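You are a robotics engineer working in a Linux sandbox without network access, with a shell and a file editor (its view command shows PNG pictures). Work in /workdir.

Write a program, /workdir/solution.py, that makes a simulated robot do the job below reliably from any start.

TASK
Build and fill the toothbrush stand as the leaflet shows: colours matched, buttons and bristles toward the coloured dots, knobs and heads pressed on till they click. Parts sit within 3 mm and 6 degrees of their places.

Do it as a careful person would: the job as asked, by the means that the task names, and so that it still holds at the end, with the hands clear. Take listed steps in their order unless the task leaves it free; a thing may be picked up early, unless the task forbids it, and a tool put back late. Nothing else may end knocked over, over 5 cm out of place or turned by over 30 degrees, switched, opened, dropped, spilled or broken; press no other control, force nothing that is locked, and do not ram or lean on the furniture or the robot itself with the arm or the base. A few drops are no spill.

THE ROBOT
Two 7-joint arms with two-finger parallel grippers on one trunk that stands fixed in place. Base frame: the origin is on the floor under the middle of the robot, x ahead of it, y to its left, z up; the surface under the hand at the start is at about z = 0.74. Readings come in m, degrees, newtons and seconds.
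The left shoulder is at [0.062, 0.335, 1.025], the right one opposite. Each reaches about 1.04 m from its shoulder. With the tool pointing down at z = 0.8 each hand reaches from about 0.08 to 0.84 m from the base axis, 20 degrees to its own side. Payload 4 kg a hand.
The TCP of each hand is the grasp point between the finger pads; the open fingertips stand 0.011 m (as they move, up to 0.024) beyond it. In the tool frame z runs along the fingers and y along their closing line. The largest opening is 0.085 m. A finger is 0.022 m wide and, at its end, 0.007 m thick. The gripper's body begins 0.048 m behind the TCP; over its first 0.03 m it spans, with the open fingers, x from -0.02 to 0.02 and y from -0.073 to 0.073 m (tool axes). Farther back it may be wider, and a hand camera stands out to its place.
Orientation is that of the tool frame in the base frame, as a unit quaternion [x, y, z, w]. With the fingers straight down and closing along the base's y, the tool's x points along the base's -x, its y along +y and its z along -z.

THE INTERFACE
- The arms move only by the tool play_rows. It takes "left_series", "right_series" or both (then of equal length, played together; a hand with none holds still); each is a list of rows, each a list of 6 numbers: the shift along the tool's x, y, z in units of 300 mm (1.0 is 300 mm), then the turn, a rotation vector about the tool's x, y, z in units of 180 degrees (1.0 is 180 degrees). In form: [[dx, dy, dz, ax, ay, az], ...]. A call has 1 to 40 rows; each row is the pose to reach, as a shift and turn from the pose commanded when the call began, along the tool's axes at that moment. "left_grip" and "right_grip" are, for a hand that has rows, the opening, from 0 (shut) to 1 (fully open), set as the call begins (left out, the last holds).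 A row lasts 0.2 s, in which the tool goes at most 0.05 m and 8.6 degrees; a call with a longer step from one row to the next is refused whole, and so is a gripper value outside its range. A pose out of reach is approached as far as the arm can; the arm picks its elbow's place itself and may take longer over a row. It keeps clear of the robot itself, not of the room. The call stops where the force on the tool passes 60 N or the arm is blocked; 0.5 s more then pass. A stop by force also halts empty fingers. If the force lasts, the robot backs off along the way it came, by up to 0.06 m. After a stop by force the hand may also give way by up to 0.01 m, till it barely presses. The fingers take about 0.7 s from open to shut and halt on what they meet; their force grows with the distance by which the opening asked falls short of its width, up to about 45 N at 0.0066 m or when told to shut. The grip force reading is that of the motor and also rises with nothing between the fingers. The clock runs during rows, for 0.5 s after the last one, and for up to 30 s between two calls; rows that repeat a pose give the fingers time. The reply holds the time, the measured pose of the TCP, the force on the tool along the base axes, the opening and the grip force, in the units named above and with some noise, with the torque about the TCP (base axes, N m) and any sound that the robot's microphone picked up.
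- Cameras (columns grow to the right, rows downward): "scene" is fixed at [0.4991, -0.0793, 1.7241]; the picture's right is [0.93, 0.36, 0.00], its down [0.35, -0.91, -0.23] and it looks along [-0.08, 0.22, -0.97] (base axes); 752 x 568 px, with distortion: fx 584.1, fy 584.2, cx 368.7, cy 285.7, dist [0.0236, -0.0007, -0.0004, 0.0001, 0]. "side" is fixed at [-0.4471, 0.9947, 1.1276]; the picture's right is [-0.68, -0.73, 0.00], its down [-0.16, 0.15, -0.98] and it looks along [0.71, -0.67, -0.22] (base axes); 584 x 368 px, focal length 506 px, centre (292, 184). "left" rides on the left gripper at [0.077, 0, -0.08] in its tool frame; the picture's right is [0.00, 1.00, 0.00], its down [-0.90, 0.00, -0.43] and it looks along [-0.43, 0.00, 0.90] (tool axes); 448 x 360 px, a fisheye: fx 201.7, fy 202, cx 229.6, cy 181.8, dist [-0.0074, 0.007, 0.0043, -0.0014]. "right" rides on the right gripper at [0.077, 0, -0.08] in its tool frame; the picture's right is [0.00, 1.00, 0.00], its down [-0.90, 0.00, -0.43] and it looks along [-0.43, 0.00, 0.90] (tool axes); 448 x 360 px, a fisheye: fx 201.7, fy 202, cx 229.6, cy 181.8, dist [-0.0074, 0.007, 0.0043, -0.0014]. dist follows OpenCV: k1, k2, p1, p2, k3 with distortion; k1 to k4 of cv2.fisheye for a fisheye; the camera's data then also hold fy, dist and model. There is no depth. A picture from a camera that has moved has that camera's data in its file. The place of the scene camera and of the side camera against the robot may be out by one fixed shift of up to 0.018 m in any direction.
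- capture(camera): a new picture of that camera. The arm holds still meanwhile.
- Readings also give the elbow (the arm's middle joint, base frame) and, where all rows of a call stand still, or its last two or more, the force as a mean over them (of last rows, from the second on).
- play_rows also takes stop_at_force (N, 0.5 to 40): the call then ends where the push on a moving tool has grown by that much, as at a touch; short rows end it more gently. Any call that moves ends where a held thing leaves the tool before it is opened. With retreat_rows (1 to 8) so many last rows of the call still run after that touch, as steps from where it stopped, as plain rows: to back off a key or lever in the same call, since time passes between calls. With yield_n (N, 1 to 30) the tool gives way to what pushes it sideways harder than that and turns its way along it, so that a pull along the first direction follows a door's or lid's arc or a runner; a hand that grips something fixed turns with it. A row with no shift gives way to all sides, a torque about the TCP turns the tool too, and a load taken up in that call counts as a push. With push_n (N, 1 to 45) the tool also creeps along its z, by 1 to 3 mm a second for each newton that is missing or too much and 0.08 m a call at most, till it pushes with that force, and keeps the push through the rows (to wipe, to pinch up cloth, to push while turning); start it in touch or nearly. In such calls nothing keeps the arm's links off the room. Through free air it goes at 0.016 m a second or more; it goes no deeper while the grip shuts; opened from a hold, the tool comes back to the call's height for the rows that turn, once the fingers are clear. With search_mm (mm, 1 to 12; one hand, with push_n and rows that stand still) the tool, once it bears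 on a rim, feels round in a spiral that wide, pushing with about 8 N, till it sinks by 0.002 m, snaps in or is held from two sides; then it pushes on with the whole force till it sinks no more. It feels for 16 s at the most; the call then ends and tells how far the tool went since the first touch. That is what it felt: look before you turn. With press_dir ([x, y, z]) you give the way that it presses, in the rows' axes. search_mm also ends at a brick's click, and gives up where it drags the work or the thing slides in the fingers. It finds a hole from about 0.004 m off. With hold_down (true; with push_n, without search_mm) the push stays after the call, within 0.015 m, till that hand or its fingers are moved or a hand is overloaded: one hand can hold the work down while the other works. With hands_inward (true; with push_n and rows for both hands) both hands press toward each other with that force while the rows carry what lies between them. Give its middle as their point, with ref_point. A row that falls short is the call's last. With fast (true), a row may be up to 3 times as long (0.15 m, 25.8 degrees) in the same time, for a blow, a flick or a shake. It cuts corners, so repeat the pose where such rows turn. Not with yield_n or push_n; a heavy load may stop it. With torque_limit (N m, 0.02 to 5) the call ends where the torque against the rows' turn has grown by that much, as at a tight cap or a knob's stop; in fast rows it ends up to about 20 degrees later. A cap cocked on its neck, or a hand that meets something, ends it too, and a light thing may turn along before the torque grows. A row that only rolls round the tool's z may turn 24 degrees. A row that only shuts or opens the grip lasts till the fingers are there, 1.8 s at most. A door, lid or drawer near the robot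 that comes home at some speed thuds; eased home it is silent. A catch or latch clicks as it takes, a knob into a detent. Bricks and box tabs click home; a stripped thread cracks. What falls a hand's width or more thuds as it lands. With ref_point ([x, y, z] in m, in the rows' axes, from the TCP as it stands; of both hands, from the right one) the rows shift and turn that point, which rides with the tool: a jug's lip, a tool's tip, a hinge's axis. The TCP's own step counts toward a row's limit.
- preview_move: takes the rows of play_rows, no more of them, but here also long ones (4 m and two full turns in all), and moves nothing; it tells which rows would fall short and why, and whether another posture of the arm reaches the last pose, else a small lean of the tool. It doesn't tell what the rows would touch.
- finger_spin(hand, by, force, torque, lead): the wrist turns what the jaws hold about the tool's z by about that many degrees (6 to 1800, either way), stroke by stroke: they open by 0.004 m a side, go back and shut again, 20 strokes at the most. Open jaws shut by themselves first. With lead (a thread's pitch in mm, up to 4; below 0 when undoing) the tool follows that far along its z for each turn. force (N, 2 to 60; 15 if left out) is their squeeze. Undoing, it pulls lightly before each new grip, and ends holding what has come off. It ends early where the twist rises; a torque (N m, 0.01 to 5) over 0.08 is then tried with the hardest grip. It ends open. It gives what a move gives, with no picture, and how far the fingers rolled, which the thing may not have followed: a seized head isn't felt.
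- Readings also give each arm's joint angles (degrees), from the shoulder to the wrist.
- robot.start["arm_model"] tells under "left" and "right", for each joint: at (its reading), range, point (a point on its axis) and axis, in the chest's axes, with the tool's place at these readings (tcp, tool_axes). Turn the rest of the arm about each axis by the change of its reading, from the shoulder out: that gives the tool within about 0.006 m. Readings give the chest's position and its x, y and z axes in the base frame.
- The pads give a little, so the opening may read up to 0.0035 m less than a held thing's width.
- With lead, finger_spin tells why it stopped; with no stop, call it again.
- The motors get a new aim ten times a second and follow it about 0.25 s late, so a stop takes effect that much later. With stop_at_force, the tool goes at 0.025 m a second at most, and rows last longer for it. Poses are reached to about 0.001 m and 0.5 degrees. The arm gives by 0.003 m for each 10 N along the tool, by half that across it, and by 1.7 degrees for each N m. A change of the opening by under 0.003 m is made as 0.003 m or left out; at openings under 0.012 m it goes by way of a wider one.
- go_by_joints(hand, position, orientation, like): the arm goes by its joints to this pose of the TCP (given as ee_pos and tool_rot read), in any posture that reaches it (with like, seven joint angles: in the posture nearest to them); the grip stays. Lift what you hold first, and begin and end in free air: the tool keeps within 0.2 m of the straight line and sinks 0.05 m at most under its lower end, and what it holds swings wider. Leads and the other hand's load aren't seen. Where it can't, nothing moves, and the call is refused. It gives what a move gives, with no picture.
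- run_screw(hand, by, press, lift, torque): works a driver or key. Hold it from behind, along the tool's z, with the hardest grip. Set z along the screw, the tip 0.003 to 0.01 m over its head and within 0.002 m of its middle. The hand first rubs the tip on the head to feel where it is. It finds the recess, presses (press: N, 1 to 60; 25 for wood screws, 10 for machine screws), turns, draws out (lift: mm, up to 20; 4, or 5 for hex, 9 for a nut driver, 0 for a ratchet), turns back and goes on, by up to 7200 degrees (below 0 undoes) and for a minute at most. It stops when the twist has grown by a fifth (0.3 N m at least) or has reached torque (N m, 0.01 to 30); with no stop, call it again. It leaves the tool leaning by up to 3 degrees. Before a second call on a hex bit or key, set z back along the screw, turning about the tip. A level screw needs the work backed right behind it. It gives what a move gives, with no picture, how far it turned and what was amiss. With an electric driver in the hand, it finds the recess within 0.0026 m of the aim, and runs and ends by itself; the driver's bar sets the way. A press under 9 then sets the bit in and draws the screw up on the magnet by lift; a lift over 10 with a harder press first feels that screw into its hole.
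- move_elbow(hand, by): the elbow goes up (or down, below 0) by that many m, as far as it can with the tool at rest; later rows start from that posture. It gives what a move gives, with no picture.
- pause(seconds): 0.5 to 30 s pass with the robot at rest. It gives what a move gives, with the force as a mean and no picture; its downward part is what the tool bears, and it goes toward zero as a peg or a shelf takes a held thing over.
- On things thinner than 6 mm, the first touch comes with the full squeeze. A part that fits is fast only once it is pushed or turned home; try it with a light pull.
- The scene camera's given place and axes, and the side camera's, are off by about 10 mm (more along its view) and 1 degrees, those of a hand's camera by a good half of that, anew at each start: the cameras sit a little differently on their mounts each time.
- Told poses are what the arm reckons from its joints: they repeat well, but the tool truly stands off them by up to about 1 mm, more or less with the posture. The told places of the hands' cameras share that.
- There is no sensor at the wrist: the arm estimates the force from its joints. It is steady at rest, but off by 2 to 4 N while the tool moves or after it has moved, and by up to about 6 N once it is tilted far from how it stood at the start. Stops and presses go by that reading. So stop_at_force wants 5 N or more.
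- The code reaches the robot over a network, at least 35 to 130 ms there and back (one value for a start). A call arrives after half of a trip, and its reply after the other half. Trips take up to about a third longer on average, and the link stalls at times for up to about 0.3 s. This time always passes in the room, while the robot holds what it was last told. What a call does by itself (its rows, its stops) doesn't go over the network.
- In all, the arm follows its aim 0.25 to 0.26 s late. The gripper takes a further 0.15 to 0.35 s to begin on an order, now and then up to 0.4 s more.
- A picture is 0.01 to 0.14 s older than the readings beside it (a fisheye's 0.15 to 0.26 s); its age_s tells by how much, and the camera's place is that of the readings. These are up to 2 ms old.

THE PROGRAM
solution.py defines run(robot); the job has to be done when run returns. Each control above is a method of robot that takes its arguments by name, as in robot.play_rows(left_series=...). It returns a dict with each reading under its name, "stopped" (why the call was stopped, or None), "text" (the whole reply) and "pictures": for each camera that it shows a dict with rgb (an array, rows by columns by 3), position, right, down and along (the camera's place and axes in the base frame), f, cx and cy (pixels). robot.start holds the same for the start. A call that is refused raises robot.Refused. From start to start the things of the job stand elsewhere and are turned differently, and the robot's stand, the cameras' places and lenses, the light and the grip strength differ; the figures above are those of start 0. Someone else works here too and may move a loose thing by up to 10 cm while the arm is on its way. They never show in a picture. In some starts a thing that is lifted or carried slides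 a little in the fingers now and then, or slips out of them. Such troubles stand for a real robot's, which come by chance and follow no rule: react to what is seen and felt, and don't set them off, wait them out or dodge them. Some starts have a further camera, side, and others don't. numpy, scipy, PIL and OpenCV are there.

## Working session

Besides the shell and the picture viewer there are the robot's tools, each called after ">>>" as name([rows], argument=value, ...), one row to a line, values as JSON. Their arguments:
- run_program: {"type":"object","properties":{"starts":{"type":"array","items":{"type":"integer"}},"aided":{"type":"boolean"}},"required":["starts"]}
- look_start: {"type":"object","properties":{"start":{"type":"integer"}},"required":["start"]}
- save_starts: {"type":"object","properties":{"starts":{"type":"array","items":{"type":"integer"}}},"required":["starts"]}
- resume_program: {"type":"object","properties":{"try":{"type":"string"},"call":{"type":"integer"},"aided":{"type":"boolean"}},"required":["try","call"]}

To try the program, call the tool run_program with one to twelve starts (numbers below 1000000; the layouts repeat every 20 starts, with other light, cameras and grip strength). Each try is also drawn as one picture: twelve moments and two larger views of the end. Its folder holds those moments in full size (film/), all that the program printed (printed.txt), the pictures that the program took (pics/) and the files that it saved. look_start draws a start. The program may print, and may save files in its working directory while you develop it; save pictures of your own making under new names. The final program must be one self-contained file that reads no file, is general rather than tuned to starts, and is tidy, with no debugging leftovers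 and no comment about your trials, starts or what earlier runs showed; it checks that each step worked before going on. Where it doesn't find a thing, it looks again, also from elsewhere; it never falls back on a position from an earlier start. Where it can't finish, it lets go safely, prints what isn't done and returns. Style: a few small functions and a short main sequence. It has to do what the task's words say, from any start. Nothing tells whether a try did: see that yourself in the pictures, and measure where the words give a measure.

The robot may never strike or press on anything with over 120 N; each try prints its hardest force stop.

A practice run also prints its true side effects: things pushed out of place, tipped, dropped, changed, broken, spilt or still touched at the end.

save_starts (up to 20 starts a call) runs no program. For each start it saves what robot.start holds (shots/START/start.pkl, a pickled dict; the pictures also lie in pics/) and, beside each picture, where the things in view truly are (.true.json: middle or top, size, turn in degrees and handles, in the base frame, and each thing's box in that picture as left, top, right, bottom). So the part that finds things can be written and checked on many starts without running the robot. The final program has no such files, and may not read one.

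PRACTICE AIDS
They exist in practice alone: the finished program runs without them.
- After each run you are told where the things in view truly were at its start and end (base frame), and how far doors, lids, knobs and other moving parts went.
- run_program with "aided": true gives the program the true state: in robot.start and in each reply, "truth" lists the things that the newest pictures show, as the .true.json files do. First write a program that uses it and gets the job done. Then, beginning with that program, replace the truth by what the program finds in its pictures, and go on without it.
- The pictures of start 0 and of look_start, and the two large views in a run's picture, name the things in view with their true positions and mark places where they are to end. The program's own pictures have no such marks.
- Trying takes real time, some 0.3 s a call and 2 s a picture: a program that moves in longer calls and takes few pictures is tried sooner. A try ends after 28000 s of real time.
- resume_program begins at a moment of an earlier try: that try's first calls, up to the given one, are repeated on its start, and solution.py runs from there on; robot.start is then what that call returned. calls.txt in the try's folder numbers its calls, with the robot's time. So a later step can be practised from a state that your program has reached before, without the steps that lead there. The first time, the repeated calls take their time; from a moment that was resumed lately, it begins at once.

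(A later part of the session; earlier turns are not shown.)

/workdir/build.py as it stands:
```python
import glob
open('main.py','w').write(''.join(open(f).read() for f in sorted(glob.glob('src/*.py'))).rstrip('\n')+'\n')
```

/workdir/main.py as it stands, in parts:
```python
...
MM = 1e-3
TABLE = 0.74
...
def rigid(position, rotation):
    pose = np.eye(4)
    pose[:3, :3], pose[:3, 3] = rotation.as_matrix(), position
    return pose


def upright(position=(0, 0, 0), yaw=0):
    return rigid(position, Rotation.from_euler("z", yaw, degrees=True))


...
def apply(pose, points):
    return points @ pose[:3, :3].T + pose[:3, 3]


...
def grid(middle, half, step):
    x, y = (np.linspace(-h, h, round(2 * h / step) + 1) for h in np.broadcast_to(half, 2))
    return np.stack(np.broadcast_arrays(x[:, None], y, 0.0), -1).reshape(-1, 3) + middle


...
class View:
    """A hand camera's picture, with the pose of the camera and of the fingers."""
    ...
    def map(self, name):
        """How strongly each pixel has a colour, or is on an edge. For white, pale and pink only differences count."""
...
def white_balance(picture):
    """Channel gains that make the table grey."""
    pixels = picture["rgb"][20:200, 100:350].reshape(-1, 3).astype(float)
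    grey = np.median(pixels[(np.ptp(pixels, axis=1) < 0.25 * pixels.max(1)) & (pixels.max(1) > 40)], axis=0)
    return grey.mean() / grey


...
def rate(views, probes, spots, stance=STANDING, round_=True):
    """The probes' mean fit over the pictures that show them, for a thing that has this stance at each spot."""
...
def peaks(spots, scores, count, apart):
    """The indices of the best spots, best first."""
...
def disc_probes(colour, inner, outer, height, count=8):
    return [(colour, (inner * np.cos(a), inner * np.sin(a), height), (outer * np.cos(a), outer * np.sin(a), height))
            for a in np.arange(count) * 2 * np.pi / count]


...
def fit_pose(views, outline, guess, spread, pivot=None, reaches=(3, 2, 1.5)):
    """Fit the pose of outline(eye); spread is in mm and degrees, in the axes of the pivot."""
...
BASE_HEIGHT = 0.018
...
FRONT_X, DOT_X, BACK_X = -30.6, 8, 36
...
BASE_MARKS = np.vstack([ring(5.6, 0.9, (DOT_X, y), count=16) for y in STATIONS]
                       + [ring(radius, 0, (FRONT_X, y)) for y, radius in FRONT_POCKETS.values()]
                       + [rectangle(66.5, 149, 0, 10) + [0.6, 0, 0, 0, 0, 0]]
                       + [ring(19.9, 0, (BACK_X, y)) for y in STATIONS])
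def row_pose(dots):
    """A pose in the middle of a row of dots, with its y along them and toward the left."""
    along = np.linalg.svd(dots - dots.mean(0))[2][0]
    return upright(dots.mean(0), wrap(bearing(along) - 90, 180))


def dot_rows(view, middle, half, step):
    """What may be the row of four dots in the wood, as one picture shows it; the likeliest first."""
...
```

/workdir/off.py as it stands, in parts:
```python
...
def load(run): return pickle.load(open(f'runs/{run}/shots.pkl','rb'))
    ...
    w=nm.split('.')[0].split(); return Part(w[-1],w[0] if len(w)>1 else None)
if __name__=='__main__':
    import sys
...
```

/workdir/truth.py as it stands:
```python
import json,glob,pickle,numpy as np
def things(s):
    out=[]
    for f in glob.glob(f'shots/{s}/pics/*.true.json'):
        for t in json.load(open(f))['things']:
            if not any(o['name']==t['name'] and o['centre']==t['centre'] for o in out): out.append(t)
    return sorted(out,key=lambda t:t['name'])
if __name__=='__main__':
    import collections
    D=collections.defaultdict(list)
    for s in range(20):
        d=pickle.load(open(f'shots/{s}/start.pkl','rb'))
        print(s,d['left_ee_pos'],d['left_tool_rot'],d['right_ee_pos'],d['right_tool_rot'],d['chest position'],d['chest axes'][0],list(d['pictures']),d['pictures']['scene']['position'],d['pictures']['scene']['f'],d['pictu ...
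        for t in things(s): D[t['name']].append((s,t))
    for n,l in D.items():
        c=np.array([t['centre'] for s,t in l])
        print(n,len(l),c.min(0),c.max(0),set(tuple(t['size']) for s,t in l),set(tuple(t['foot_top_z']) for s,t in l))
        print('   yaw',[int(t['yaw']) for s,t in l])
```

>>> run_program(starts=[120,121,122,123,124,125,126,127,128,129])

```text
start 120: the program ran to its end; ended at 1058 s after 640 calls; force stops 0; side effects: none; picture: runs/041_start120/film.png
truly, at the start (base frame, m): square post middle [0.405, -0.059, 0.796], turned -90.0 degrees; square post middle [0.405, -0.121, 0.796], turned -90.0 degrees; brush rail middle [0.301, 0.118, 0.745], turned -85.0 degrees; blue drip cup middle [0.549, 0.169, 0.751], turned 57.0 degrees; blue toothbrush handle middle [0.5, 0.413, 0.824], turned -78.0 degrees; green drip cup middle [0.572, 0.322, 0.751], turned -92.0 degrees; green toothbrush handle middle [0.5, 0.529, 0.824], turned -115.0 degrees; red drip cup middle [0.274, 0.52, 0.751], turned -83.0 degrees; red toothbrush handle middle [0.5, 0.355, 0.824], turned -60.0 degrees; purple drip cup middle [0.354, 0.447, 0.751], turned 120.0 degrees; purple toothbrush handle middle [0.5, 0.471, 0.824], turned -98.0 degrees; rinsing beaker middle [0.289, 0.356, 0.776], turned 15.0 degrees; mint toothpaste middle [0.564, 0.04, 0.795], turned -20.0 degrees; sand timer middle [0.289, -0.158, 0.78], turned 139.0 degrees; post knob middle [0.567, -0.126, 0.75], turned -75.0 degrees; post knob middle [0.293, -0.093, 0.75], turned 110.0 degrees
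truly, at the end (base frame, m): square post middle [0.453, 0.278, 0.8], turned -90.0 degrees; square post middle [0.454, 0.022, 0.8], turned -90.0 degrees; brush rail middle [0.454, 0.15, 0.835], turned -90.0 degrees; blue drip cup middle [0.454, 0.228, 0.759], turned 57.0 degrees; blue toothbrush handle middle [0.454, 0.228, 0.831], turned -90.0 degrees; green drip cup middle [0.453, 0.176, 0.759], turned -54.0 degrees; green toothbrush handle middle [0.453, 0.176, 0.831], turned -90.0 degrees; red drip cup middle [0.454, 0.125, 0.759], turned -81.0 degrees; red toothbrush handle middle [0.454, 0.125, 0.831], turned -89.0 degrees; purple drip cup middle [0.454, 0.072, 0.759], turned 151.0 degrees; purple toothbrush handle middle [0.455, 0.072, 0.831], turned -90.0 degrees; rinsing beaker middle [0.387, 0.235, 0.784], turned -179.0 degrees; mint toothpaste middle [0.386, 0.151, 0.803], turned -91.0 degrees; sand timer middle [0.387, 0.07, 0.788], turned 125.0 degrees; post knob middle [0.454, 0.022, 0.851], turned -76.0 degrees; post knob middle [0.453, 0.278, 0.851], turned 111.0 degrees
green cup: it is not between the fingers

start 121: the program ran to its end; ended at 1044 s after 625 calls; force stops 0; side effects: none; picture: runs/041_start121/film.png
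truly, at the start (base frame, m): square post middle [0.455, -0.259, 0.796], turned -90.0 degrees; square post middle [0.455, -0.321, 0.796], turned -90.0 degrees; brush rail middle [0.317, -0.118, 0.745], turned -78.0 degrees; blue drip cup middle [0.427, 0.289, 0.751], turned -17.0 degrees; blue toothbrush handle middle [0.55, 0.213, 0.824], turned -78.0 degrees; green drip cup middle [0.332, 0.108, 0.751], turned -94.0 degrees; green toothbrush handle middle [0.55, 0.329, 0.824], turned -115.0 degrees; red drip cup middle [0.709, 0.215, 0.751], turned -106.0 degrees; red toothbrush handle middle [0.55, 0.155, 0.824], turned -60.0 degrees; purple drip cup middle [0.28, 0.263, 0.751], turned 3.0 degrees; purple toothbrush handle middle [0.55, 0.271, 0.824], turned -98.0 degrees; rinsing beaker middle [0.645, 0.026, 0.776], turned 64.0 degrees; mint toothpaste middle [0.433, -0.381, 0.795], turned -49.0 degrees; sand timer middle [0.64, -0.15, 0.78], turned -82.0 degrees; post knob middle [0.525, -0.45, 0.75], turned -173.0 degrees; post knob middle [0.283, -0.317, 0.75], turned 129.0 degrees
truly, at the end (base frame, m): square post middle [0.503, 0.078, 0.8], turned -90.0 degrees; square post middle [0.504, -0.178, 0.8], turned -180.0 degrees; brush rail middle [0.504, -0.05, 0.835], turned -90.0 degrees; blue drip cup middle [0.503, 0.028, 0.759], turned -17.0 degrees; blue toothbrush handle middle [0.504, 0.029, 0.831], turned -89.0 degrees; green drip cup middle [0.504, -0.024, 0.759], turned -94.0 degrees; green toothbrush handle middle [0.504, -0.025, 0.831], turned -90.0 degrees; red drip cup middle [0.504, -0.076, 0.759], turned -106.0 degrees; red toothbrush handle middle [0.504, -0.075, 0.831], turned -90.0 degrees; purple drip cup middle [0.504, -0.127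, 0.759], turned 108.0 degrees; purple toothbrush handle middle [0.504, -0.126, 0.831], turned -90.0 degrees; rinsing beaker middle [0.437, 0.035, 0.784], turned 5.0 degrees; mint toothpaste middle [0.437, -0.05, 0.803], turned -89.0 degrees; sand timer middle [0.437, -0.13, 0.788], turned -125.0 degrees; post knob middle [0.504, -0.178, 0.851], turned -176.0 degrees; post knob middle [0.503, 0.078, 0.851], turned 71.0 degrees

start 122: the program ran to its end; ended at 1003 s after 613 calls; force stops 0; side effects: none; picture: runs/041_start122/film.png
truly, at the start (base frame, m): square post middle [0.405, -0.159, 0.796], turned -90.0 degrees; square post middle [0.405, -0.221, 0.796], turned -90.0 degrees; brush rail middle [0.261, 0.049, 0.745], turned -79.0 degrees; blue drip cup middle [0.425, 0.481, 0.751], turned -10.0 degrees; blue toothbrush handle middle [0.5, 0.313, 0.824], turned -78.0 degrees; green drip cup middle [0.42, 0.364, 0.751], turned -179.0 degrees; green toothbrush handle middle [0.5, 0.429, 0.824], turned -115.0 degrees; red drip cup middle [0.231, 0.372, 0.751], turned 56.0 degrees; red toothbrush handle middle [0.5, 0.255, 0.824], turned -60.0 degrees; purple drip cup middle [0.402, 0.263, 0.751], turned 34.0 degrees; purple toothbrush handle middle [0.5, 0.371, 0.824], turned -98.0 degrees; rinsing beaker middle [0.581, 0.296, 0.776], turned 55.0 degrees; mint toothpaste middle [0.581, -0.093, 0.795], turned -81.0 degrees; sand timer middle [0.458, -0.263, 0.78], turned 136.0 degrees; post knob middle [0.276, -0.179, 0.75], turned 24.0 degrees; post knob middle [0.553, -0.003, 0.75], turned 11.0 degrees
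truly, at the end (base frame, m): square post middle [0.454, 0.178, 0.8], turned -180.0 degrees; square post middle [0.453, -0.078, 0.8], turned 180.0 degrees; brush rail middle [0.454, 0.05, 0.835], turned -90.0 degrees; blue drip cup middle [0.454, 0.128, 0.759], turned -41.0 degrees; blue toothbrush handle middle [0.455, 0.128, 0.831], turned -90.0 degrees; green drip cup middle [0.453, 0.075, 0.759], turned 135.0 degrees; green toothbrush handle middle [0.453, 0.075, 0.831], turned -89.0 degrees; red drip cup middle [0.454, 0.024, 0.759], turned 55.0 degrees; red toothbrush handle middle [0.453, 0.024, 0.831], turned -90.0 degrees; purple drip cup middle [0.453, -0.028, 0.759], turned 33.0 degrees; purple toothbrush handle middle [0.454, -0.028, 0.831], turned -90.0 degrees; rinsing beaker middle [0.387, 0.135, 0.784], turned 40.0 degrees; mint toothpaste middle [0.387, 0.05, 0.803], turned -91.0 degrees; sand timer middle [0.386, -0.03, 0.788], turned -134.0 degrees; post knob middle [0.453, -0.078, 0.851], turned 24.0 degrees; post knob middle [0.454, 0.178, 0.851], turned 11.0 degrees
rail: it is not between the fingers

start 123: the program ran to its end; ended at 2146 s after 1102 calls; force stops 0; side effects: tb paste broken; picture: runs/041_start123/film.png
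truly, at the start (base frame, m): square post middle [0.405, -0.159, 0.796], turned -90.0 degrees; square post middle [0.405, -0.221, 0.796], turned -90.0 degrees; brush rail middle [0.287, 0.044, 0.745], turned -89.0 degrees; blue drip cup middle [0.296, 0.443, 0.751], turned 79.0 degrees; blue toothbrush handle middle [0.5, 0.313, 0.824], turned -78.0 degrees; green drip cup middle [0.546, 0.132, 0.751], turned 154.0 degrees; green toothbrush handle middle [0.5, 0.429, 0.824], turned -115.0 degrees; red drip cup middle [0.404, 0.357, 0.751], turned 127.0 degrees; red toothbrush handle middle [0.5, 0.255, 0.824], turned -60.0 degrees; purple drip cup middle [0.581, 0.377, 0.751], turned 58.0 degrees; purple toothbrush handle middle [0.5, 0.371, 0.824], turned -98.0 degrees; rinsing beaker middle [0.246, 0.249, 0.776], turned -166.0 degrees; mint toothpaste middle [0.594, -0.308, 0.795], turned 125.0 degrees; sand timer middle [0.641, -0.198, 0.78], turned -15.0 degrees; post knob middle [0.418, -0.36, 0.75], turned 111.0 degrees; post knob middle [0.351, -0.285, 0.75], turned -131.0 degrees
truly, at the end (base frame, m): square post middle [0.454, 0.178, 0.8], turned 179.0 degrees; square post middle [0.454, -0.078, 0.8], turned 90.0 degrees; brush rail middle [0.454, 0.051, 0.835], turned -90.0 degrees; blue drip cup middle [0.454, 0.128, 0.759], turned 94.0 degrees; blue toothbrush handle middle [0.454, 0.128, 0.831], turned -90.0 degrees; green drip cup middle [0.454, 0.076, 0.759], turned 154.0 degrees; green toothbrush handle middle [0.455, 0.076, 0.831], turned -89.0 degrees; red drip cup middle [0.455, 0.025, 0.759], turned 127.0 degrees; red toothbrush handle middle [0.455, 0.025, 0.831], turned -89.0 degrees; purple drip cup middle [0.454, -0.027, 0.759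], turned -1.0 degrees; purple toothbrush handle middle [0.454, -0.026, 0.831], turned -92.0 degrees; rinsing beaker middle [0.388, 0.135, 0.784], turned 43.0 degrees; mint toothpaste middle [0.596, -0.037, 0.75], turned 179.0 degrees; sand timer middle [0.387, -0.03, 0.788], turned -59.0 degrees; post knob middle [0.454, -0.078, 0.851], turned 112.0 degrees; post knob middle [0.454, 0.178, 0.851], turned 155.0 degrees
tube: it slipped out of the fingers
tube: the fingers missed it
tube: the fingers missed it
tube: the fingers missed it
tube: no hand can take it to its place
tube: the fingers missed it
tube: no hand can take it to its place
tube: the fingers missed it
tube: the fingers missed it
tube: the fingers missed it
tube: the fingers missed it
tube: the fingers missed it
tube: the fingers missed it
tube: the fingers missed it
tube: the fingers missed it
tube: the fingers missed it
tube: the fingers missed it
tube: the fingers missed it
Stopped: a part does not get to its place. Not done: tube

start 124: the program ran to its end; ended at 937 s after 610 calls; force stops 0; side effects: none; picture: runs/041_start124/film.png
truly, at the start (base frame, m): square post middle [0.405, -0.209, 0.796], turned -90.0 degrees; square post middle [0.405, -0.271, 0.796], turned -90.0 degrees; brush rail middle [0.275, -0.075, 0.745], turned 84.0 degrees; blue drip cup middle [0.58, 0.267, 0.751], turned -39.0 degrees; blue toothbrush handle middle [0.5, 0.263, 0.824], turned -78.0 degrees; green drip cup middle [0.408, 0.319, 0.751], turned 22.0 degrees; green toothbrush handle middle [0.5, 0.379, 0.824], turned -115.0 degrees; red drip cup middle [0.269, 0.382, 0.751], turned 128.0 degrees; red toothbrush handle middle [0.5, 0.205, 0.824], turned -60.0 degrees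; purple drip cup middle [0.326, 0.281, 0.751], turned -142.0 degrees; purple toothbrush handle middle [0.5, 0.321, 0.824], turned -98.0 degrees; rinsing beaker middle [0.698, 0.284, 0.776], turned -103.0 degrees; mint toothpaste middle [0.393, -0.356, 0.795], turned -32.0 degrees; sand timer middle [0.261, -0.308, 0.78], turned -116.0 degrees; post knob middle [0.541, -0.139, 0.75], turned 144.0 degrees; post knob middle [0.581, -0.353, 0.75], turned -134.0 degrees
truly, at the end (base frame, m): square post middle [0.454, 0.128, 0.8], turned -90.0 degrees; square post middle [0.454, -0.128, 0.8], turned 0.0 degrees; brush rail middle [0.454, 0.0, 0.835], turned 90.0 degrees; blue drip cup middle [0.454, 0.077, 0.759], turned -113.0 degrees; blue toothbrush handle middle [0.454, 0.077, 0.831], turned -90.0 degrees; green drip cup middle [0.454, 0.027, 0.759], turned 36.0 degrees; green toothbrush handle middle [0.455, 0.027, 0.831], turned -88.0 degrees; red drip cup middle [0.454, -0.025, 0.759], turned 128.0 degrees; red toothbrush handle middle [0.454, -0.025, 0.831], turned -90.0 degrees; purple drip cup middle [0.455, -0.078, 0.759], turned 173.0 degrees; purple toothbrush handle middle [0.455, -0.078, 0.831], turned -90.0 degrees; rinsing beaker middle [0.387, 0.085, 0.784], turned -73.0 degrees; mint toothpaste middle [0.388, 0.0, 0.803], turned -90.0 degrees; sand timer middle [0.387, -0.08, 0.788], turned 36.0 degrees; post knob middle [0.454, 0.128, 0.851], turned 69.0 degrees; post knob middle [0.454, -0.128, 0.851], turned -133.0 degrees
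beaker: it is not between the fingers

start 125: the program ran to its end; ended at 1291 s after 771 calls; force stops 0; side effects: none; picture: runs/041_start125/film.png
truly, at the start (base frame, m): square post middle [0.405, -0.259, 0.796], turned -90.0 degrees; square post middle [0.405, -0.321, 0.796], turned -90.0 degrees; brush rail middle [0.292, -0.009, 0.745], turned -84.0 degrees; blue drip cup middle [0.262, 0.18, 0.751], turned -125.0 degrees; blue toothbrush handle middle [0.5, 0.213, 0.824], turned -78.0 degrees; green drip cup middle [0.593, 0.265, 0.751], turned -147.0 degrees; green toothbrush handle middle [0.5, 0.329, 0.824], turned -115.0 degrees; red drip cup middle [0.33, 0.256, 0.751], turned 80.0 degrees; red toothbrush handle middle [0.5, 0.155, 0.824], turned -60.0 degrees; purple drip cup middle [0.53, 0.422, 0.751], turned -177.0 degrees; purple toothbrush handle middle [0.5, 0.271, 0.824], turned -98.0 degrees; rinsing beaker middle [0.367, 0.372, 0.776], turned -70.0 degrees; mint toothpaste middle [0.601, -0.426, 0.795], turned -60.0 degrees; sand timer middle [0.338, -0.361, 0.78], turned -82.0 degrees; post knob middle [0.56, -0.251, 0.75], turned -64.0 degrees; post knob middle [0.26, -0.278, 0.75], turned -74.0 degrees
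truly, at the end (base frame, m): square post middle [0.454, 0.078, 0.8], turned 180.0 degrees; square post middle [0.454, -0.178, 0.8], turned 180.0 degrees; brush rail middle [0.454, -0.05, 0.835], turned -90.0 degrees; blue drip cup middle [0.454, 0.028, 0.759], turned -78.0 degrees; blue toothbrush handle middle [0.454, 0.028, 0.831], turned -91.0 degrees; green drip cup middle [0.454, -0.024, 0.759], turned 154.0 degrees; green toothbrush handle middle [0.455, -0.024, 0.831], turned -91.0 degrees; red drip cup middle [0.454, -0.076, 0.759], turned 81.0 degrees; red toothbrush handle middle [0.455, -0.076, 0.831], turned -90.0 degrees; purple drip cup middle [0.454, -0.128, 0.759], turned -178.0 degrees; purple toothbrush handle middle [0.454, -0.128, 0.831], turned -90.0 degrees; rinsing beaker middle [0.387, 0.035, 0.784], turned 60.0 degrees; mint toothpaste middle [0.387, -0.05, 0.803], turned -90.0 degrees; sand timer middle [0.387, -0.13, 0.788], turned 144.0 degrees; post knob middle [0.454, 0.078, 0.851], turned -64.0 degrees; post knob middle [0.454, -0.178, 0.851], turned -73.0 degrees
blue cup: it is not between the fingers
purple handle: it slipped out of the fingers

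start 126: the program ran to its end; ended at 917 s after 585 calls; force stops 0; side effects: none; picture: runs/041_start126/film.png
truly, at the start (base frame, m): square post middle [0.405, -0.209, 0.796], turned -90.0 degrees; square post middle [0.405, -0.271, 0.796], turned -90.0 degrees; brush rail middle [0.261, 0.069, 0.745], turned -97.0 degrees; blue drip cup middle [0.273, 0.438, 0.751], turned 162.0 degrees; blue toothbrush handle middle [0.5, 0.263, 0.824], turned -78.0 degrees; green drip cup middle [0.642, 0.367, 0.751], turned -62.0 degrees; green toothbrush handle middle [0.5, 0.379, 0.824], turned -115.0 degrees; red drip cup middle [0.567, 0.102, 0.751], turned -148.0 degrees; red toothbrush handle middle [0.5, 0.205, 0.824], turned -60.0 degrees; purple drip cup middle [0.569, 0.222, 0.751], turned -54.0 degrees; purple toothbrush handle middle [0.5, 0.321, 0.824], turned -98.0 degrees; rinsing beaker middle [0.346, 0.346, 0.776], turned -77.0 degrees; mint toothpaste middle [0.26, -0.44, 0.795], turned -45.0 degrees; sand timer middle [0.284, -0.26, 0.78], turned -96.0 degrees; post knob middle [0.35, -0.293, 0.75], turned 108.0 degrees; post knob middle [0.581, -0.281, 0.75], turned -140.0 degrees
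truly, at the end (base frame, m): square post middle [0.454, 0.128, 0.8], turned 90.0 degrees; square post middle [0.453, -0.128, 0.8], turned 180.0 degrees; brush rail middle [0.454, -0.001, 0.835], turned -90.0 degrees; blue drip cup middle [0.454, 0.078, 0.759], turned 177.0 degrees; blue toothbrush handle middle [0.455, 0.078, 0.831], turned -90.0 degrees; green drip cup middle [0.454, 0.025, 0.759], turned -63.0 degrees; green toothbrush handle middle [0.454, 0.025, 0.831], turned -90.0 degrees; red drip cup middle [0.453, -0.027, 0.759], turned -103.0 degrees; red toothbrush handle middle [0.454, -0.027, 0.831], turned -90.0 degrees; purple drip cup middle [0.453, -0.079, 0.759], turned 5.0 degrees; purple toothbrush handle middle [0.453, -0.08, 0.831], turned -90.0 degrees; rinsing beaker middle [0.387, 0.085, 0.784], turned 56.0 degrees; mint toothpaste middle [0.387, -0.001, 0.803], turned -87.0 degrees; sand timer middle [0.387, -0.08, 0.788], turned 24.0 degrees; post knob middle [0.453, -0.128, 0.851], turned 109.0 degrees; post knob middle [0.454, 0.128, 0.851], turned -136.0 degrees

start 127: the program ran to its end; ended at 68 s after 58 calls; force stops 0; side effects: none; picture: runs/041_start127/film.png
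truly, at the start (base frame, m): square post middle [0.505, -0.109, 0.796], turned -90.0 degrees; square post middle [0.505, -0.171, 0.796], turned -90.0 degrees; brush rail middle [0.352, 0.088, 0.745], turned -85.0 degrees; blue drip cup middle [0.772, 0.398, 0.751], turned 141.0 degrees; blue toothbrush handle middle [0.6, 0.363, 0.824], turned -78.0 degrees; green drip cup middle [0.513, 0.517, 0.751], turned 34.0 degrees; green toothbrush handle middle [0.6, 0.479, 0.824], turned -115.0 degrees; red drip cup middle [0.533, 0.421, 0.751], turned -6.0 degrees; red toothbrush handle middle [0.6, 0.305, 0.824], turned -60.0 degrees; purple drip cup middle [0.458, 0.339, 0.751], turned 91.0 degrees; purple toothbrush handle middle [0.6, 0.421, 0.824], turned -98.0 degrees; rinsing beaker middle [0.407, 0.466, 0.776], turned -144.0 degrees; mint toothpaste middle [0.423, -0.238, 0.795], turned 39.0 degrees; sand timer middle [0.427, -0.162, 0.78], turned 62.0 degrees; post knob middle [0.34, -0.134, 0.75], turned 23.0 degrees; post knob middle [0.425, -0.097, 0.75], turned 89.0 degrees
truly, at the end (base frame, m): square post middle [0.505, -0.109, 0.796], turned -90.0 degrees; square post middle [0.505, -0.171, 0.796], turned -90.0 degrees; brush rail middle [0.352, 0.088, 0.745], turned -85.0 degrees; blue drip cup middle [0.772, 0.398, 0.751], turned 141.0 degrees; blue toothbrush handle middle [0.6, 0.363, 0.824], turned -78.0 degrees; green drip cup middle [0.513, 0.517, 0.751], turned 34.0 degrees; green toothbrush handle middle [0.6, 0.479, 0.824], turned -115.0 degrees; red drip cup middle [0.533, 0.421, 0.751], turned -6.0 degrees; red toothbrush handle middle [0.6, 0.305, 0.824], turned -60.0 degrees; purple drip cup middle [0.458, 0.339, 0.751], turned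 91.0 degrees; purple toothbrush handle middle [0.6, 0.421, 0.824], turned -98.0 degrees; rinsing beaker middle [0.407, 0.466, 0.776], turned -144.0 degrees; mint toothpaste middle [0.423, -0.238, 0.795], turned 39.0 degrees; sand timer middle [0.427, -0.162, 0.78], turned 62.0 degrees; post knob middle [0.34, -0.134, 0.75], turned 23.0 degrees; post knob middle [0.425, -0.097, 0.75], turned 89.0 degrees
Stopped: the base is not found. Not done: red cup, green cup, blue cup, purple cup, post, post, rail, knob, knob, red handle, green handle, blue handle, purple handle, red head, green head, blue head, purple head, beaker, timer, tube

start 128: the program ran to its end; ended at 1455 s after 901 calls; force stops 0; side effects: none; picture: runs/041_start128/film.png
truly, at the start (base frame, m): square post middle [0.405, -0.209, 0.796], turned -90.0 degrees; square post middle [0.405, -0.271, 0.796], turned -90.0 degrees; brush rail middle [0.234, -0.106, 0.745], turned 94.0 degrees; blue drip cup middle [0.387, 0.352, 0.751], turned 21.0 degrees; blue toothbrush handle middle [0.5, 0.263, 0.824], turned -78.0 degrees; green drip cup middle [0.313, 0.269, 0.751], turned 137.0 degrees; green toothbrush handle middle [0.5, 0.379, 0.824], turned -115.0 degrees; red drip cup middle [0.236, 0.302, 0.751], turned -128.0 degrees; red toothbrush handle middle [0.5, 0.205, 0.824], turned -60.0 degrees; purple drip cup middle [0.429, 0.438, 0.751], turned 135.0 degrees; purple toothbrush handle middle [0.5, 0.321, 0.824], turned -98.0 degrees; rinsing beaker middle [0.277, 0.177, 0.776], turned 154.0 degrees; mint toothpaste middle [0.31, -0.176, 0.795], turned -106.0 degrees; sand timer middle [0.493, -0.415, 0.78], turned -7.0 degrees; post knob middle [0.663, -0.267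, 0.75], turned 35.0 degrees; post knob middle [0.339, -0.349, 0.75], turned 94.0 degrees
truly, at the end (base frame, m): square post middle [0.454, 0.128, 0.8], turned -90.0 degrees; square post middle [0.454, -0.128, 0.8], turned -91.0 degrees; brush rail middle [0.454, 0.0, 0.835], turned 90.0 degrees; blue drip cup middle [0.454, 0.079, 0.759], turned -35.0 degrees; blue toothbrush handle middle [0.454, 0.079, 0.831], turned -90.0 degrees; green drip cup middle [0.454, 0.025, 0.759], turned -161.0 degrees; green toothbrush handle middle [0.454, 0.025, 0.831], turned -90.0 degrees; red drip cup middle [0.454, -0.026, 0.759], turned -137.0 degrees; red toothbrush handle middle [0.454, -0.027, 0.831], turned -85.0 degrees; purple drip cup middle [0.454, -0.079, 0.759], turned 106.0 degrees; purple toothbrush handle middle [0.455, -0.079, 0.831], turned -90.0 degrees; rinsing beaker middle [0.387, 0.085, 0.784], turned -104.0 degrees; mint toothpaste middle [0.387, -0.001, 0.803], turned -92.0 degrees; sand timer middle [0.386, -0.08, 0.788], turned -82.0 degrees; post knob middle [0.454, 0.128, 0.851], turned 36.0 degrees; post knob middle [0.454, -0.128, 0.851], turned 95.0 degrees
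purple handle: it slipped out of the fingers

start 129: the program ran to its end; ended at 1017 s after 613 calls; force stops 0; side effects: none; picture: runs/041_start129/film.png
truly, at the start (base frame, m): square post middle [0.455, -0.209, 0.796], turned -90.0 degrees; square post middle [0.455, -0.271, 0.796], turned -90.0 degrees; brush rail middle [0.334, 0.055, 0.745], turned -95.0 degrees; blue drip cup middle [0.362, 0.317, 0.751], turned 98.0 degrees; blue toothbrush handle middle [0.55, 0.263, 0.824], turned -78.0 degrees; green drip cup middle [0.418, 0.232, 0.751], turned 14.0 degrees; green toothbrush handle middle [0.55, 0.379, 0.824], turned -115.0 degrees; red drip cup middle [0.471, 0.355, 0.751], turned 50.0 degrees; red toothbrush handle middle [0.55, 0.205, 0.824], turned -60.0 degrees; purple drip cup middle [0.707, 0.283, 0.751], turned 115.0 degrees; purple toothbrush handle middle [0.55, 0.321, 0.824], turned -98.0 degrees; rinsing beaker middle [0.603, 0.45, 0.776], turned 37.0 degrees; mint toothpaste middle [0.709, -0.302, 0.795], turned -109.0 degrees; sand timer middle [0.597, -0.096, 0.78], turned -60.0 degrees; post knob middle [0.398, -0.323, 0.75], turned -139.0 degrees; post knob middle [0.496, -0.18, 0.75], turned 26.0 degrees
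truly, at the end (base frame, m): square post middle [0.504, 0.128, 0.8], turned -90.0 degrees; square post middle [0.504, -0.128, 0.8], turned 90.0 degrees; brush rail middle [0.504, 0.0, 0.835], turned -90.0 degrees; blue drip cup middle [0.504, 0.078, 0.759], turned 37.0 degrees; blue toothbrush handle middle [0.504, 0.077, 0.831], turned -90.0 degrees; green drip cup middle [0.504, 0.026, 0.759], turned 12.0 degrees; green toothbrush handle middle [0.504, 0.025, 0.831], turned -90.0 degrees; red drip cup middle [0.504, -0.026, 0.759], turned 35.0 degrees; red toothbrush handle middle [0.504, -0.027, 0.831], turned -90.0 degrees; purple drip cup middle [0.504, -0.078, 0.759], turned 86.0 degrees; purple toothbrush handle middle [0.504, -0.079, 0.831], turned -91.0 degrees; rinsing beaker middle [0.437, 0.085, 0.784], turned 52.0 degrees; mint toothpaste middle [0.436, 0.0, 0.803], turned -90.0 degrees; sand timer middle [0.437, -0.079, 0.788], turned 149.0 degrees; post knob middle [0.504, -0.128, 0.851], turned -138.0 degrees; post knob middle [0.504, 0.128, 0.851], turned 26.0 degrees
```

```bash
cd /workdir && ls runs/041_start127/ runs/041_start127/pics && ls runs/041_start123/pics | tail -80 | tr '\n' ' ' && grep -n "" runs/041_start123/calls.txt | sed -n '585,660p' | cut -c1-200
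```

```text
runs/041_start127/:
calls.txt
film
film.png
pics
printed.txt
solution.py

runs/041_start127/pics:
000_left.json
000_left.png
000_right.json
000_right.png
000_scene.json
000_scene.png
000_side.json
000_side.png
010_left.json
010_left.png
016_left.json
016_left.png
019_left.json
019_left.png
023_left.json
023_left.png
026_left.json
026_left.png
030_left.json
030_left.png
034_left.json
034_left.png
037_left.json
037_left.png
043_left.json
043_left.png
047_left.json
047_left.png
050_left.json
050_left.png
054_left.json
054_left.png
061_right.json
061_right.png
065_right.json
065_right.png
068_right.json
068_right.png
721_left.json 721_left.png 735_left.json 735_left.png 750_left.json 750_left.png 759_right.json 759_right.png 765_right.json 765_right.png 772_left.json 772_left.png 778_left.json 778_left.png 792_right.json 792_right.png 795_right.json 795_right.png 799_right.json 799_right.png 804_right.json 804_right.png 807_right.json 807_right.png 810_right.json 810_right.png 816_left.json 816_left.png 831_left.json 831_left.png 837_left.json 837_left.png 840_left.json 840_left.png 843_left.json 843_left.png 848_left.json 848_left.png 851_left.json 851_left.png 854_left.json 854_left.png 870_left.json 870_left.png 873_left.json 873_left.png 876_left.json 876_left.png 881_left.json 881_left.png 884_left.json 884_left.png 887_left.json 887_left.png 892_left.json 892_left.png 907_left.json 907_left.png 914_right.json 914_right.png 917_right.json 917_right.png 920_right.json 920_right.png 925_right.json 925_right.png 928_right.json 928_right.png 932_right.json 932_right.png 938_left.json 938_left.png 952_left.json 952_left.png 966_left.json 966_left.png 980_left.json 980_left.png 993_left.json 993_left.png 585:585 911.1 s play_rows
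586:586 914.1 s play_rows
587:587 915.2 s pause
588:588 915.2 s capture
589:589 917.1 s play_rows
590:590 920.9 s play_rows
591:591 921.6 s play_rows
592:592 923.4 s play_rows
593:593 925.2 s play_rows
594:594 926.2 s pause
595:595 926.3 s capture
596:596 930.9 s play_rows
597:597 932.0 s pause
598:598 932.0 s capture
599:599 936.6 s play_rows
600:600 937.7 s pause
601:601 937.7 s capture
602:602 940.9 s play_rows
603:603 941.7 s play_rows
604:604 944.6 s play_rows
605:605 945.6 s pause
606:606 945.7 s capture
607:607 950.0 s play_rows
608:608 951.1 s pause
609:609 951.2 s capture
610:610 955.4 s play_rows
611:611 956.4 s pause
612:612 956.5 s capture
613:613 959.5 s play_rows
614:614 960.5 s play_rows
615:615 964.0 s go_by_joints
616:616 971.1 s play_rows
617:617 971.9 s go_by_joints
618:618 975.1 s play_rows
619:619 976.3 s play_rows
620:620 977.3 s pause
621:621 977.4 s capture
622:622 979.1 s play_rows
623:623 979.8 s play_rows
624:624 981.0 s play_rows
625:625 985.0 s play_rows
626:626 988.9 s play_rows
627:627 992.7 s play_rows
628:628 994.4 s play_rows
629:629 997.5 s play_rows
630:630 998.9 s play_rows
631:631 1000.7 s play_rows
632:632 1005.5 s go_by_joints
633:633 1016.1 s play_rows
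634:634 1020.1 s play_rows
635:635 1020.8 s play_rows
636:636 1021.9 s pause
637:637 1022.0 s capture
638:638 1023.0 s play_rows
639:639 1024.1 s play_rows
640:640 1028.5 s play_rows
641:641 1032.9 s play_rows
642:642 1034.0 s pause
643:643 1034.0 s capture
644:644 1038.2 s play_rows
645:645 1039.3 s pause
646:646 1039.4 s capture
647:647 1043.5 s play_rows
648:648 1044.6 s pause
649:649 1044.7 s capture
650:650 1048.1 s play_rows
651:651 1048.8 s play_rows
652:652 1050.8 s play_rows
653:653 1051.8 s pause
654:654 1051.9 s capture
655:655 1056.1 s play_rows
656:656 1057.2 s pause
657:657 1057.2 s capture
658:658 1061.4 s play_rows
659:659 1062.5 s pause
660:660 1062.5 s capture
```

View /workdir/runs/041_start123/film.png

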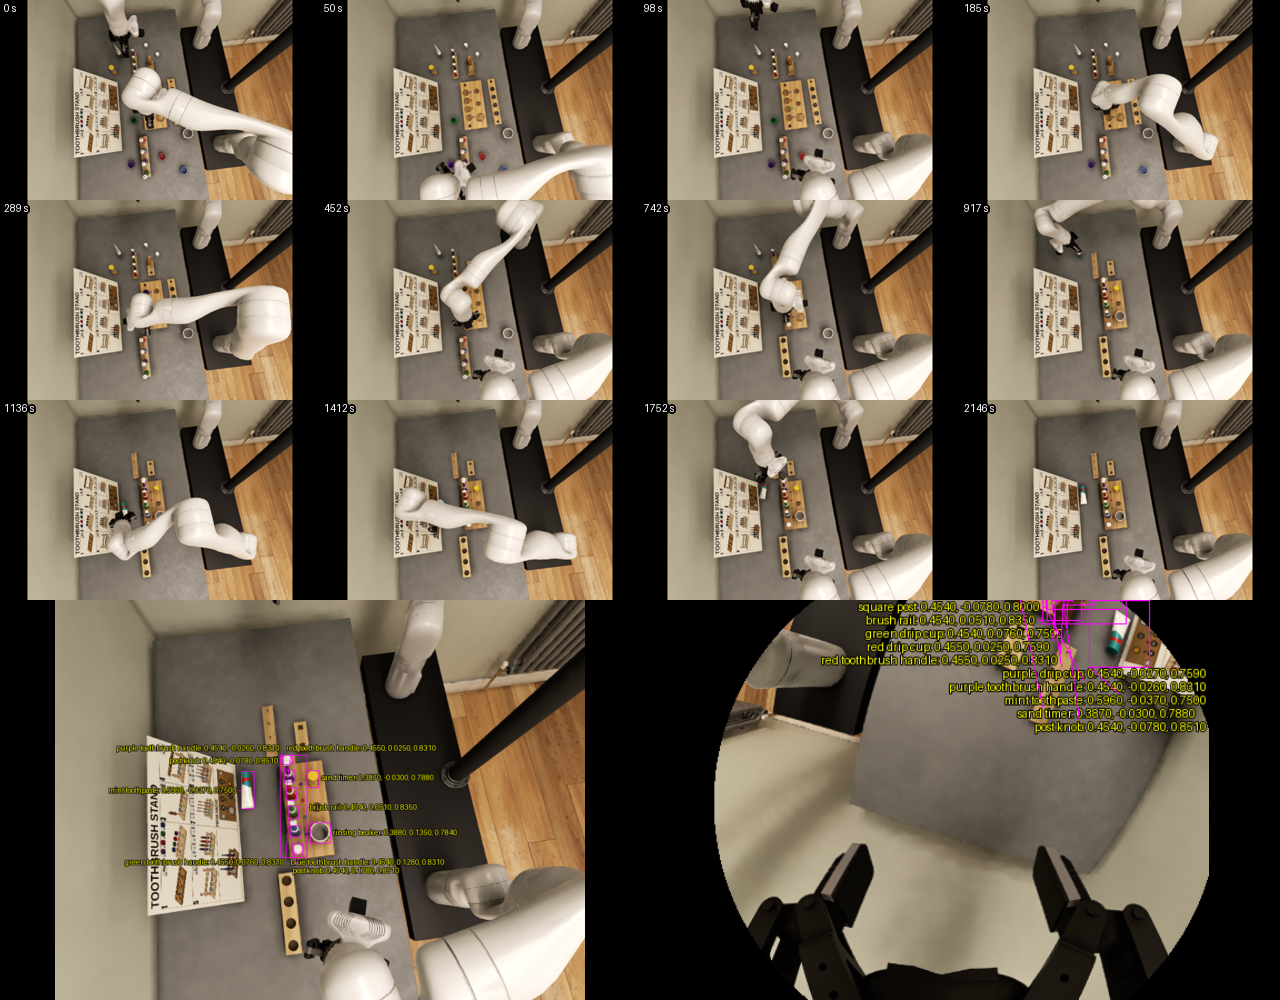

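```bash
cd /workdir && cat > mont.py <<'E'
import sys,glob,os,cv2,numpy as np
run,out,cols=sys.argv[1],sys.argv[2],int(sys.argv[3]); ims=[]
fs=sorted(glob.glob(f'runs/{run}/pics/*_left.png')+glob.glob(f'runs/{run}/pics/*_right.png'),key=lambda f:int(os.path.basename(f).split('_')[0]))
lo,hi=map(int,sys.argv[4:6]); st=int(sys.argv[6]) if len(sys.argv)>6 else 1
for f in [f for f in fs if lo<=int(os.path.basename(f).split('_')[0])<=hi][::st]:
    im=cv2.imread(f); cv2.putText(im,os.path.basename(f)[:-4],(5,20),0,.7,(0,255,255),2); ims.append(im)
while len(ims)%cols: ims.append(0*ims[0])
cv2.imwrite(f'v/{out}.png',np.vstack([np.hstack(ims[k:k+cols]) for k in range(0,len(ims),cols)])); print(len(ims))
E
python mont.py 041_start127 a 3 10 10; python mont.py 041_start127 a 3 50 70; ls runs/041_start123/pics | grep png | sort -n | awk -F_ '$1>640' | tr '\n' ' '; cat runs/041_start127/pics/061_right.json
```

```text
3
6
648_right.png 651_right.png 654_right.png 659_right.png 662_right.png 665_right.png 675_left.png 691_left.png 698_left.png 701_left.png 704_left.png 709_left.png 712_left.png 715_left.png 721_left.png 735_left.png 750_left.png 759_right.png 765_right.png 772_left.png 778_left.png 792_right.png 795_right.png 799_right.png 804_right.png 807_right.png 810_right.png 816_left.png 831_left.png 837_left.png 840_left.png 843_left.png 848_left.png 851_left.png 854_left.png 870_left.png 873_left.png 876_left.png 881_left.png 884_left.png 887_left.png 892_left.png 907_left.png 914_right.png 917_right.png 920_right.png 925_right.png 928_right.png 932_right.png 938_left.png 952_left.png 966_left.png 980_left.png 993_left.png 1001_right.png 1004_right.png 1007_right.png 1012_right.png 1015_right.png 1018_right.png 1024_left.png 1038_left.png 1052_left.png 1067_left.png 1082_left.png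 1089_right.png 1092_right.png 1095_right.png 1100_right.png 1103_right.png 1106_right.png 1112_left.png 1128_left.png 1135_right.png 1138_right.png 1141_right.png 1146_right.png 1149_right.png 1152_right.png 1159_left.png {"position": [0.3671, -0.0496, 1.1527], "right": [0.0033, 1.0, 0.002], "down": [0.8639, -0.0038, 0.5038], "along": [0.5038, 0.0001, -0.8639], "f": 201.7, "cx": 229.6, "cy": 181.8, "fy": 202.0, "dist": [-0.0074, 0.007, 0.0043, -0.0014], "model": "fisheye", "age_s": 0.249}
```

View /workdir/v/a.png

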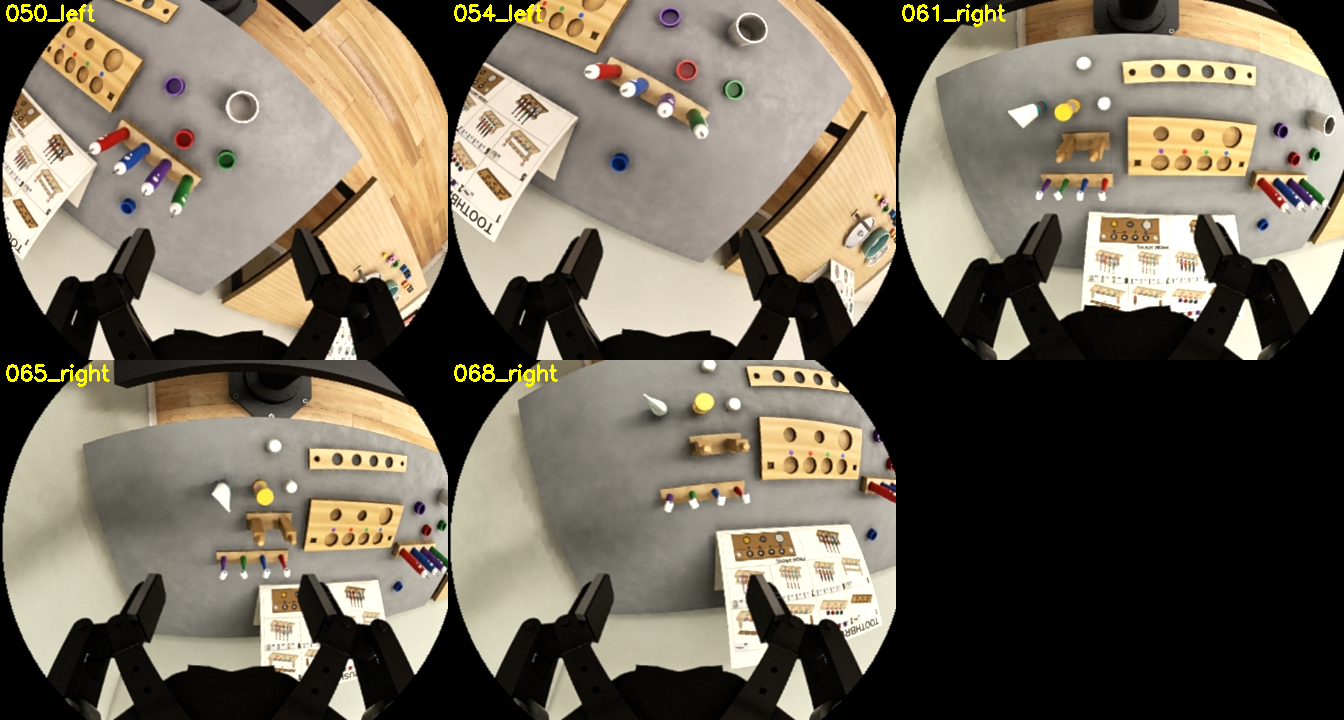

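```bash
cd /workdir && cat > t82.py <<'E'
import off,json,glob,cv2,numpy as np,sys
from main import *
import main as M
np.set_printoptions(suppress=True,precision=1,linewidth=200)
def pic(f):
    p=json.load(open(f[:-4]+'.json')); p['rgb']=cv2.imread(f)[...,::-1].copy(); return p
def mkview(f,gains=None,w=.085,mount=np.zeros(6)):
    p=pic(f); A=np.array([p[k] for k in('right','down','along')]).T
    C=np.array([[0,1,0],[-.9,0,-.43],[-.43,0,.9]]).T; C=Rotation.from_matrix(C).as_matrix()
    Rt=Rotation.from_matrix(A@C.T); hand=rigid(np.array(p['position'])-Rt.apply([.077,0,-.08]),Rt)
    return View(p,mount,white_balance(p) if gains is None else gains,hand,w)
if __name__=='__main__':
  g=white_balance(pic('runs/041_start127/pics/061_right.png')); print(g*100)
  for n,m in((61,(.45,-.05)),(65,(.4,-.22)),(68,(.56,-.22))):
    v=mkview(f'runs/041_start127/pics/0{n}_right.png',g)
    spots = grid([*m, TABLE + BASE_HEIGHT], (.25,.35), .003)
    scores = rate([v], disc_probes("wood", 9, 0, 0, 6) + disc_probes("wood", 18, 2, 0, 6), spots)
    for k in peaks(spots,scores,14,.02): print((spots[k]*1e3)[:2],'%.2f'%scores[k],end='; ')
    print()
    for d in dot_rows(v,m,(.25,.35),.003):
        base = row_pose(d) @ upright([-DOT_X * MM, 0, 0]); r=fit_pose([v], lambda eye: BASE_MARKS, base, (3, 3, 4, 0.5, 0.5, 2)); print(base[:3,3]*1e3,r[0][:3,3]*1e3,r[1])
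    if n==61: cv2.imwrite('v/a.png',cv2.resize(np.hstack([v.rgb[40:200,200:400,::-1],np.repeat(v.map('wood')[40:200,200:400,None]*255,3,2)]),None,fx=3.4,fy=3.4,interpolation=cv2.INTER_NEAREST))
E
python t82.py
```

```text
Traceback (most recent call last):
  File "/workdir/t82.py", line 1, in <module>
    import off,json,glob,cv2,numpy as np,sys
  File "/workdir/off.py", line 5, in <module>
    from mont import mont
  File "/workdir/mont.py", line 2, in <module>
    run,out,cols=sys.argv[1],sys.argv[2],int(sys.argv[3]); ims=[]
                 ~~~~~~~~^^^
IndexError: list index out of range
```

View /workdir/v/a.png

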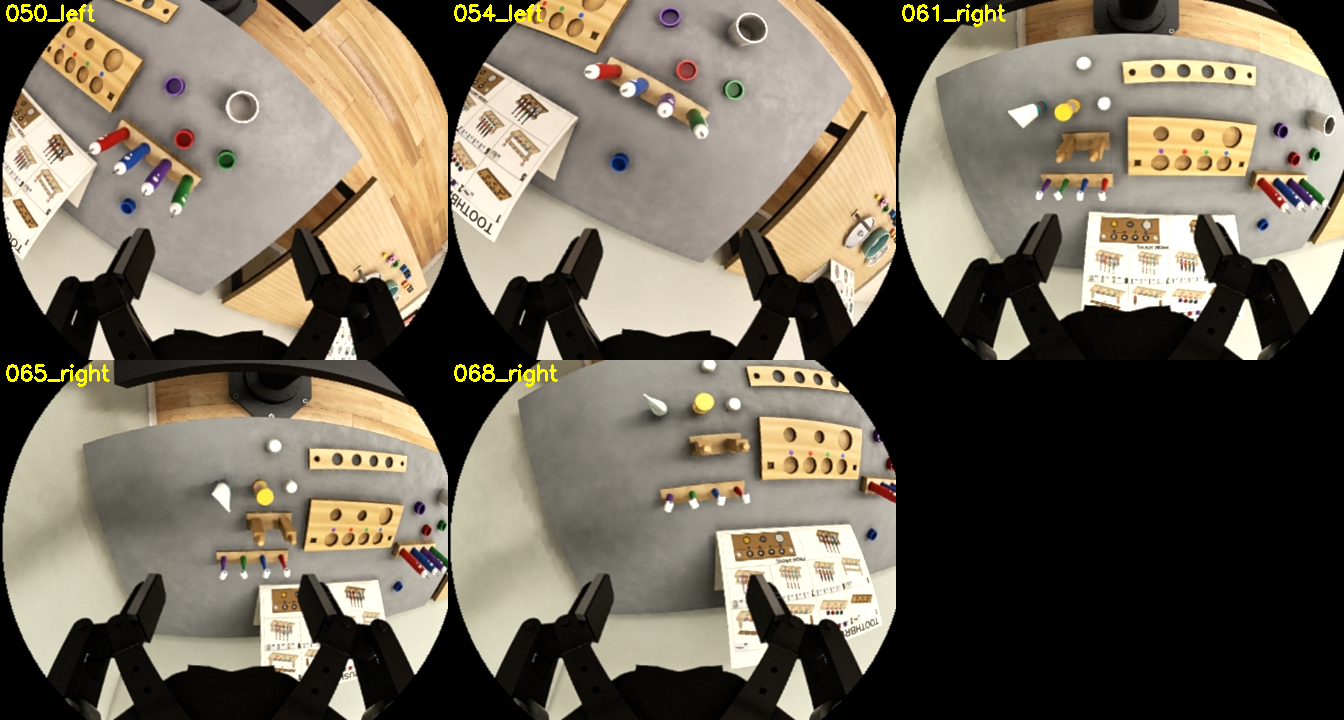

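```bash
cd /workdir && mv mont.py mo.py && cat off.py && grep -h "mont(" *.py | tail -6 | cut -c1-220; ls __pycache__ | grep mont
```

```text
import build,importlib,pickle,time,numpy as np,cv2
from main import *
import main
from truth import things
from mont import mont
np.set_printoptions(suppress=True,precision=2,linewidth=200)
def mk(shot,mount=np.zeros(6),gains=None):
    h,r,pic,tag=shot
    return View(pic,mount,white_balance(pic) if gains is None else gains,rigid(r[h+'_ee_pos'],Rotation.from_quat(r[h+'_tool_rot'])),r[h+'_width'])
def load(run): return pickle.load(open(f'runs/{run}/shots.pkl','rb'))
def truebase(s): return np.array([t for t in things(s%20) if t['name']=='red toothbrush handle'][0]['centre'][:2])-[.5,.355]+[.418,.15]
def draw(v,P,box=None,col=(0,255,255),im=None,n=450,pad=12):
    uv=v.project(P)
    if box is None: c=(uv.max(0)+uv.min(0))/2; r=max(np.ptp(uv,axis=0))/2+pad; box=(c[0]-r,c[1]-r,r*2); 
    s=n/box[2]
    if im is None: im=cv2.warpAffine(np.clip(v.rgb[...,::-1],0,255).astype(np.uint8),np.array([[s,0,-box[0]*s],[0,s,-box[1]*s]]),(n,n),flags=cv2.INTER_CUBIC)
    for p,o in zip(uv,v.shows(uv)): cv2.circle(im,tuple(((p-box[:2])*s*16).astype(int)),20,col if o else (255,0,255),-1,cv2.LINE_AA,4)
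    return im
def drawpart(v,part,pose,**k): return draw(v,posed(part.outline(apply(inv(pose),v.eye)/MM),pose)[0],**k)
class Run:
    def __init__(s,name):
        s.d=pickle.load(open(f'runs/{name}/dev.pkl','rb')); s.ev=s.d['ev']; s.c={}
    def v(s,i):
        if i not in s.c:
            side,pic,g,hand,op,tr=s.d['views'][i]; s.c[i]=View(pic,s.d['mounts'][side],g,hand,op); s.c[i].truth=tr; s.c[i].id=i
        return s.c[i]
    def raw(s,i): return np.clip(s.v(i).rgb[...,::-1],0,255).astype(np.uint8)
    def fit(s,i,nm=''):
        return [e for e in s.ev if i in e[1] and nm in e[0]][-1]
def partof(nm):
    w=nm.split('.')[0].split(); return Part(w[-1],w[0] if len(w)>1 else None)
if __name__=='__main__':
    import sys
    r=Run(sys.argv[1]); ims=[]; lab=[]
    for a in sys.argv[2:]:
        if a.endswith('r'): ims.append(r.raw(int(a[:-1])))
        else:
            i=int(a); e=[e for e in r.ev if i in e[1] and not e[0].startswith('marks')][-1]; ims.append(drawpart(r.v(i),partof(e[0]),e[3],n=360))
        lab.append(a)
    mont(ims,'v/a.png',cols=min(4,len(ims)),s=1,labels=lab)
mont([drawpart(x[6],Part('tube'),x[7],n=330) for x in bad],'v/a.png',cols=5,s=1,labels=['%s:%d %.0f'%(x[4][5:],x[5],x[0]) for x in bad])
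mont(ims,'v/a.png',cols=6,s=1)
    mont(ims,'v/a.png',cols=3,s=1)
mont(ims,'v/a.png',cols=6,s=1,labels=lab)
mont(ims[:12],'v/a.png',cols=4,s=1,labels=lab[:12])
mont([e('012',27,(.564,.04),.73,.90),e('012',31,(.387,.15),.73,.90),e('012',21,(.289,-.159),.73,.90),e('012',20,(.289,.356),.73,.90),e('010',9,(.505,-.0537),.73,.90),e('012',31,(.454,.125),.80,.97),e('012',27,(.454,.022)
```

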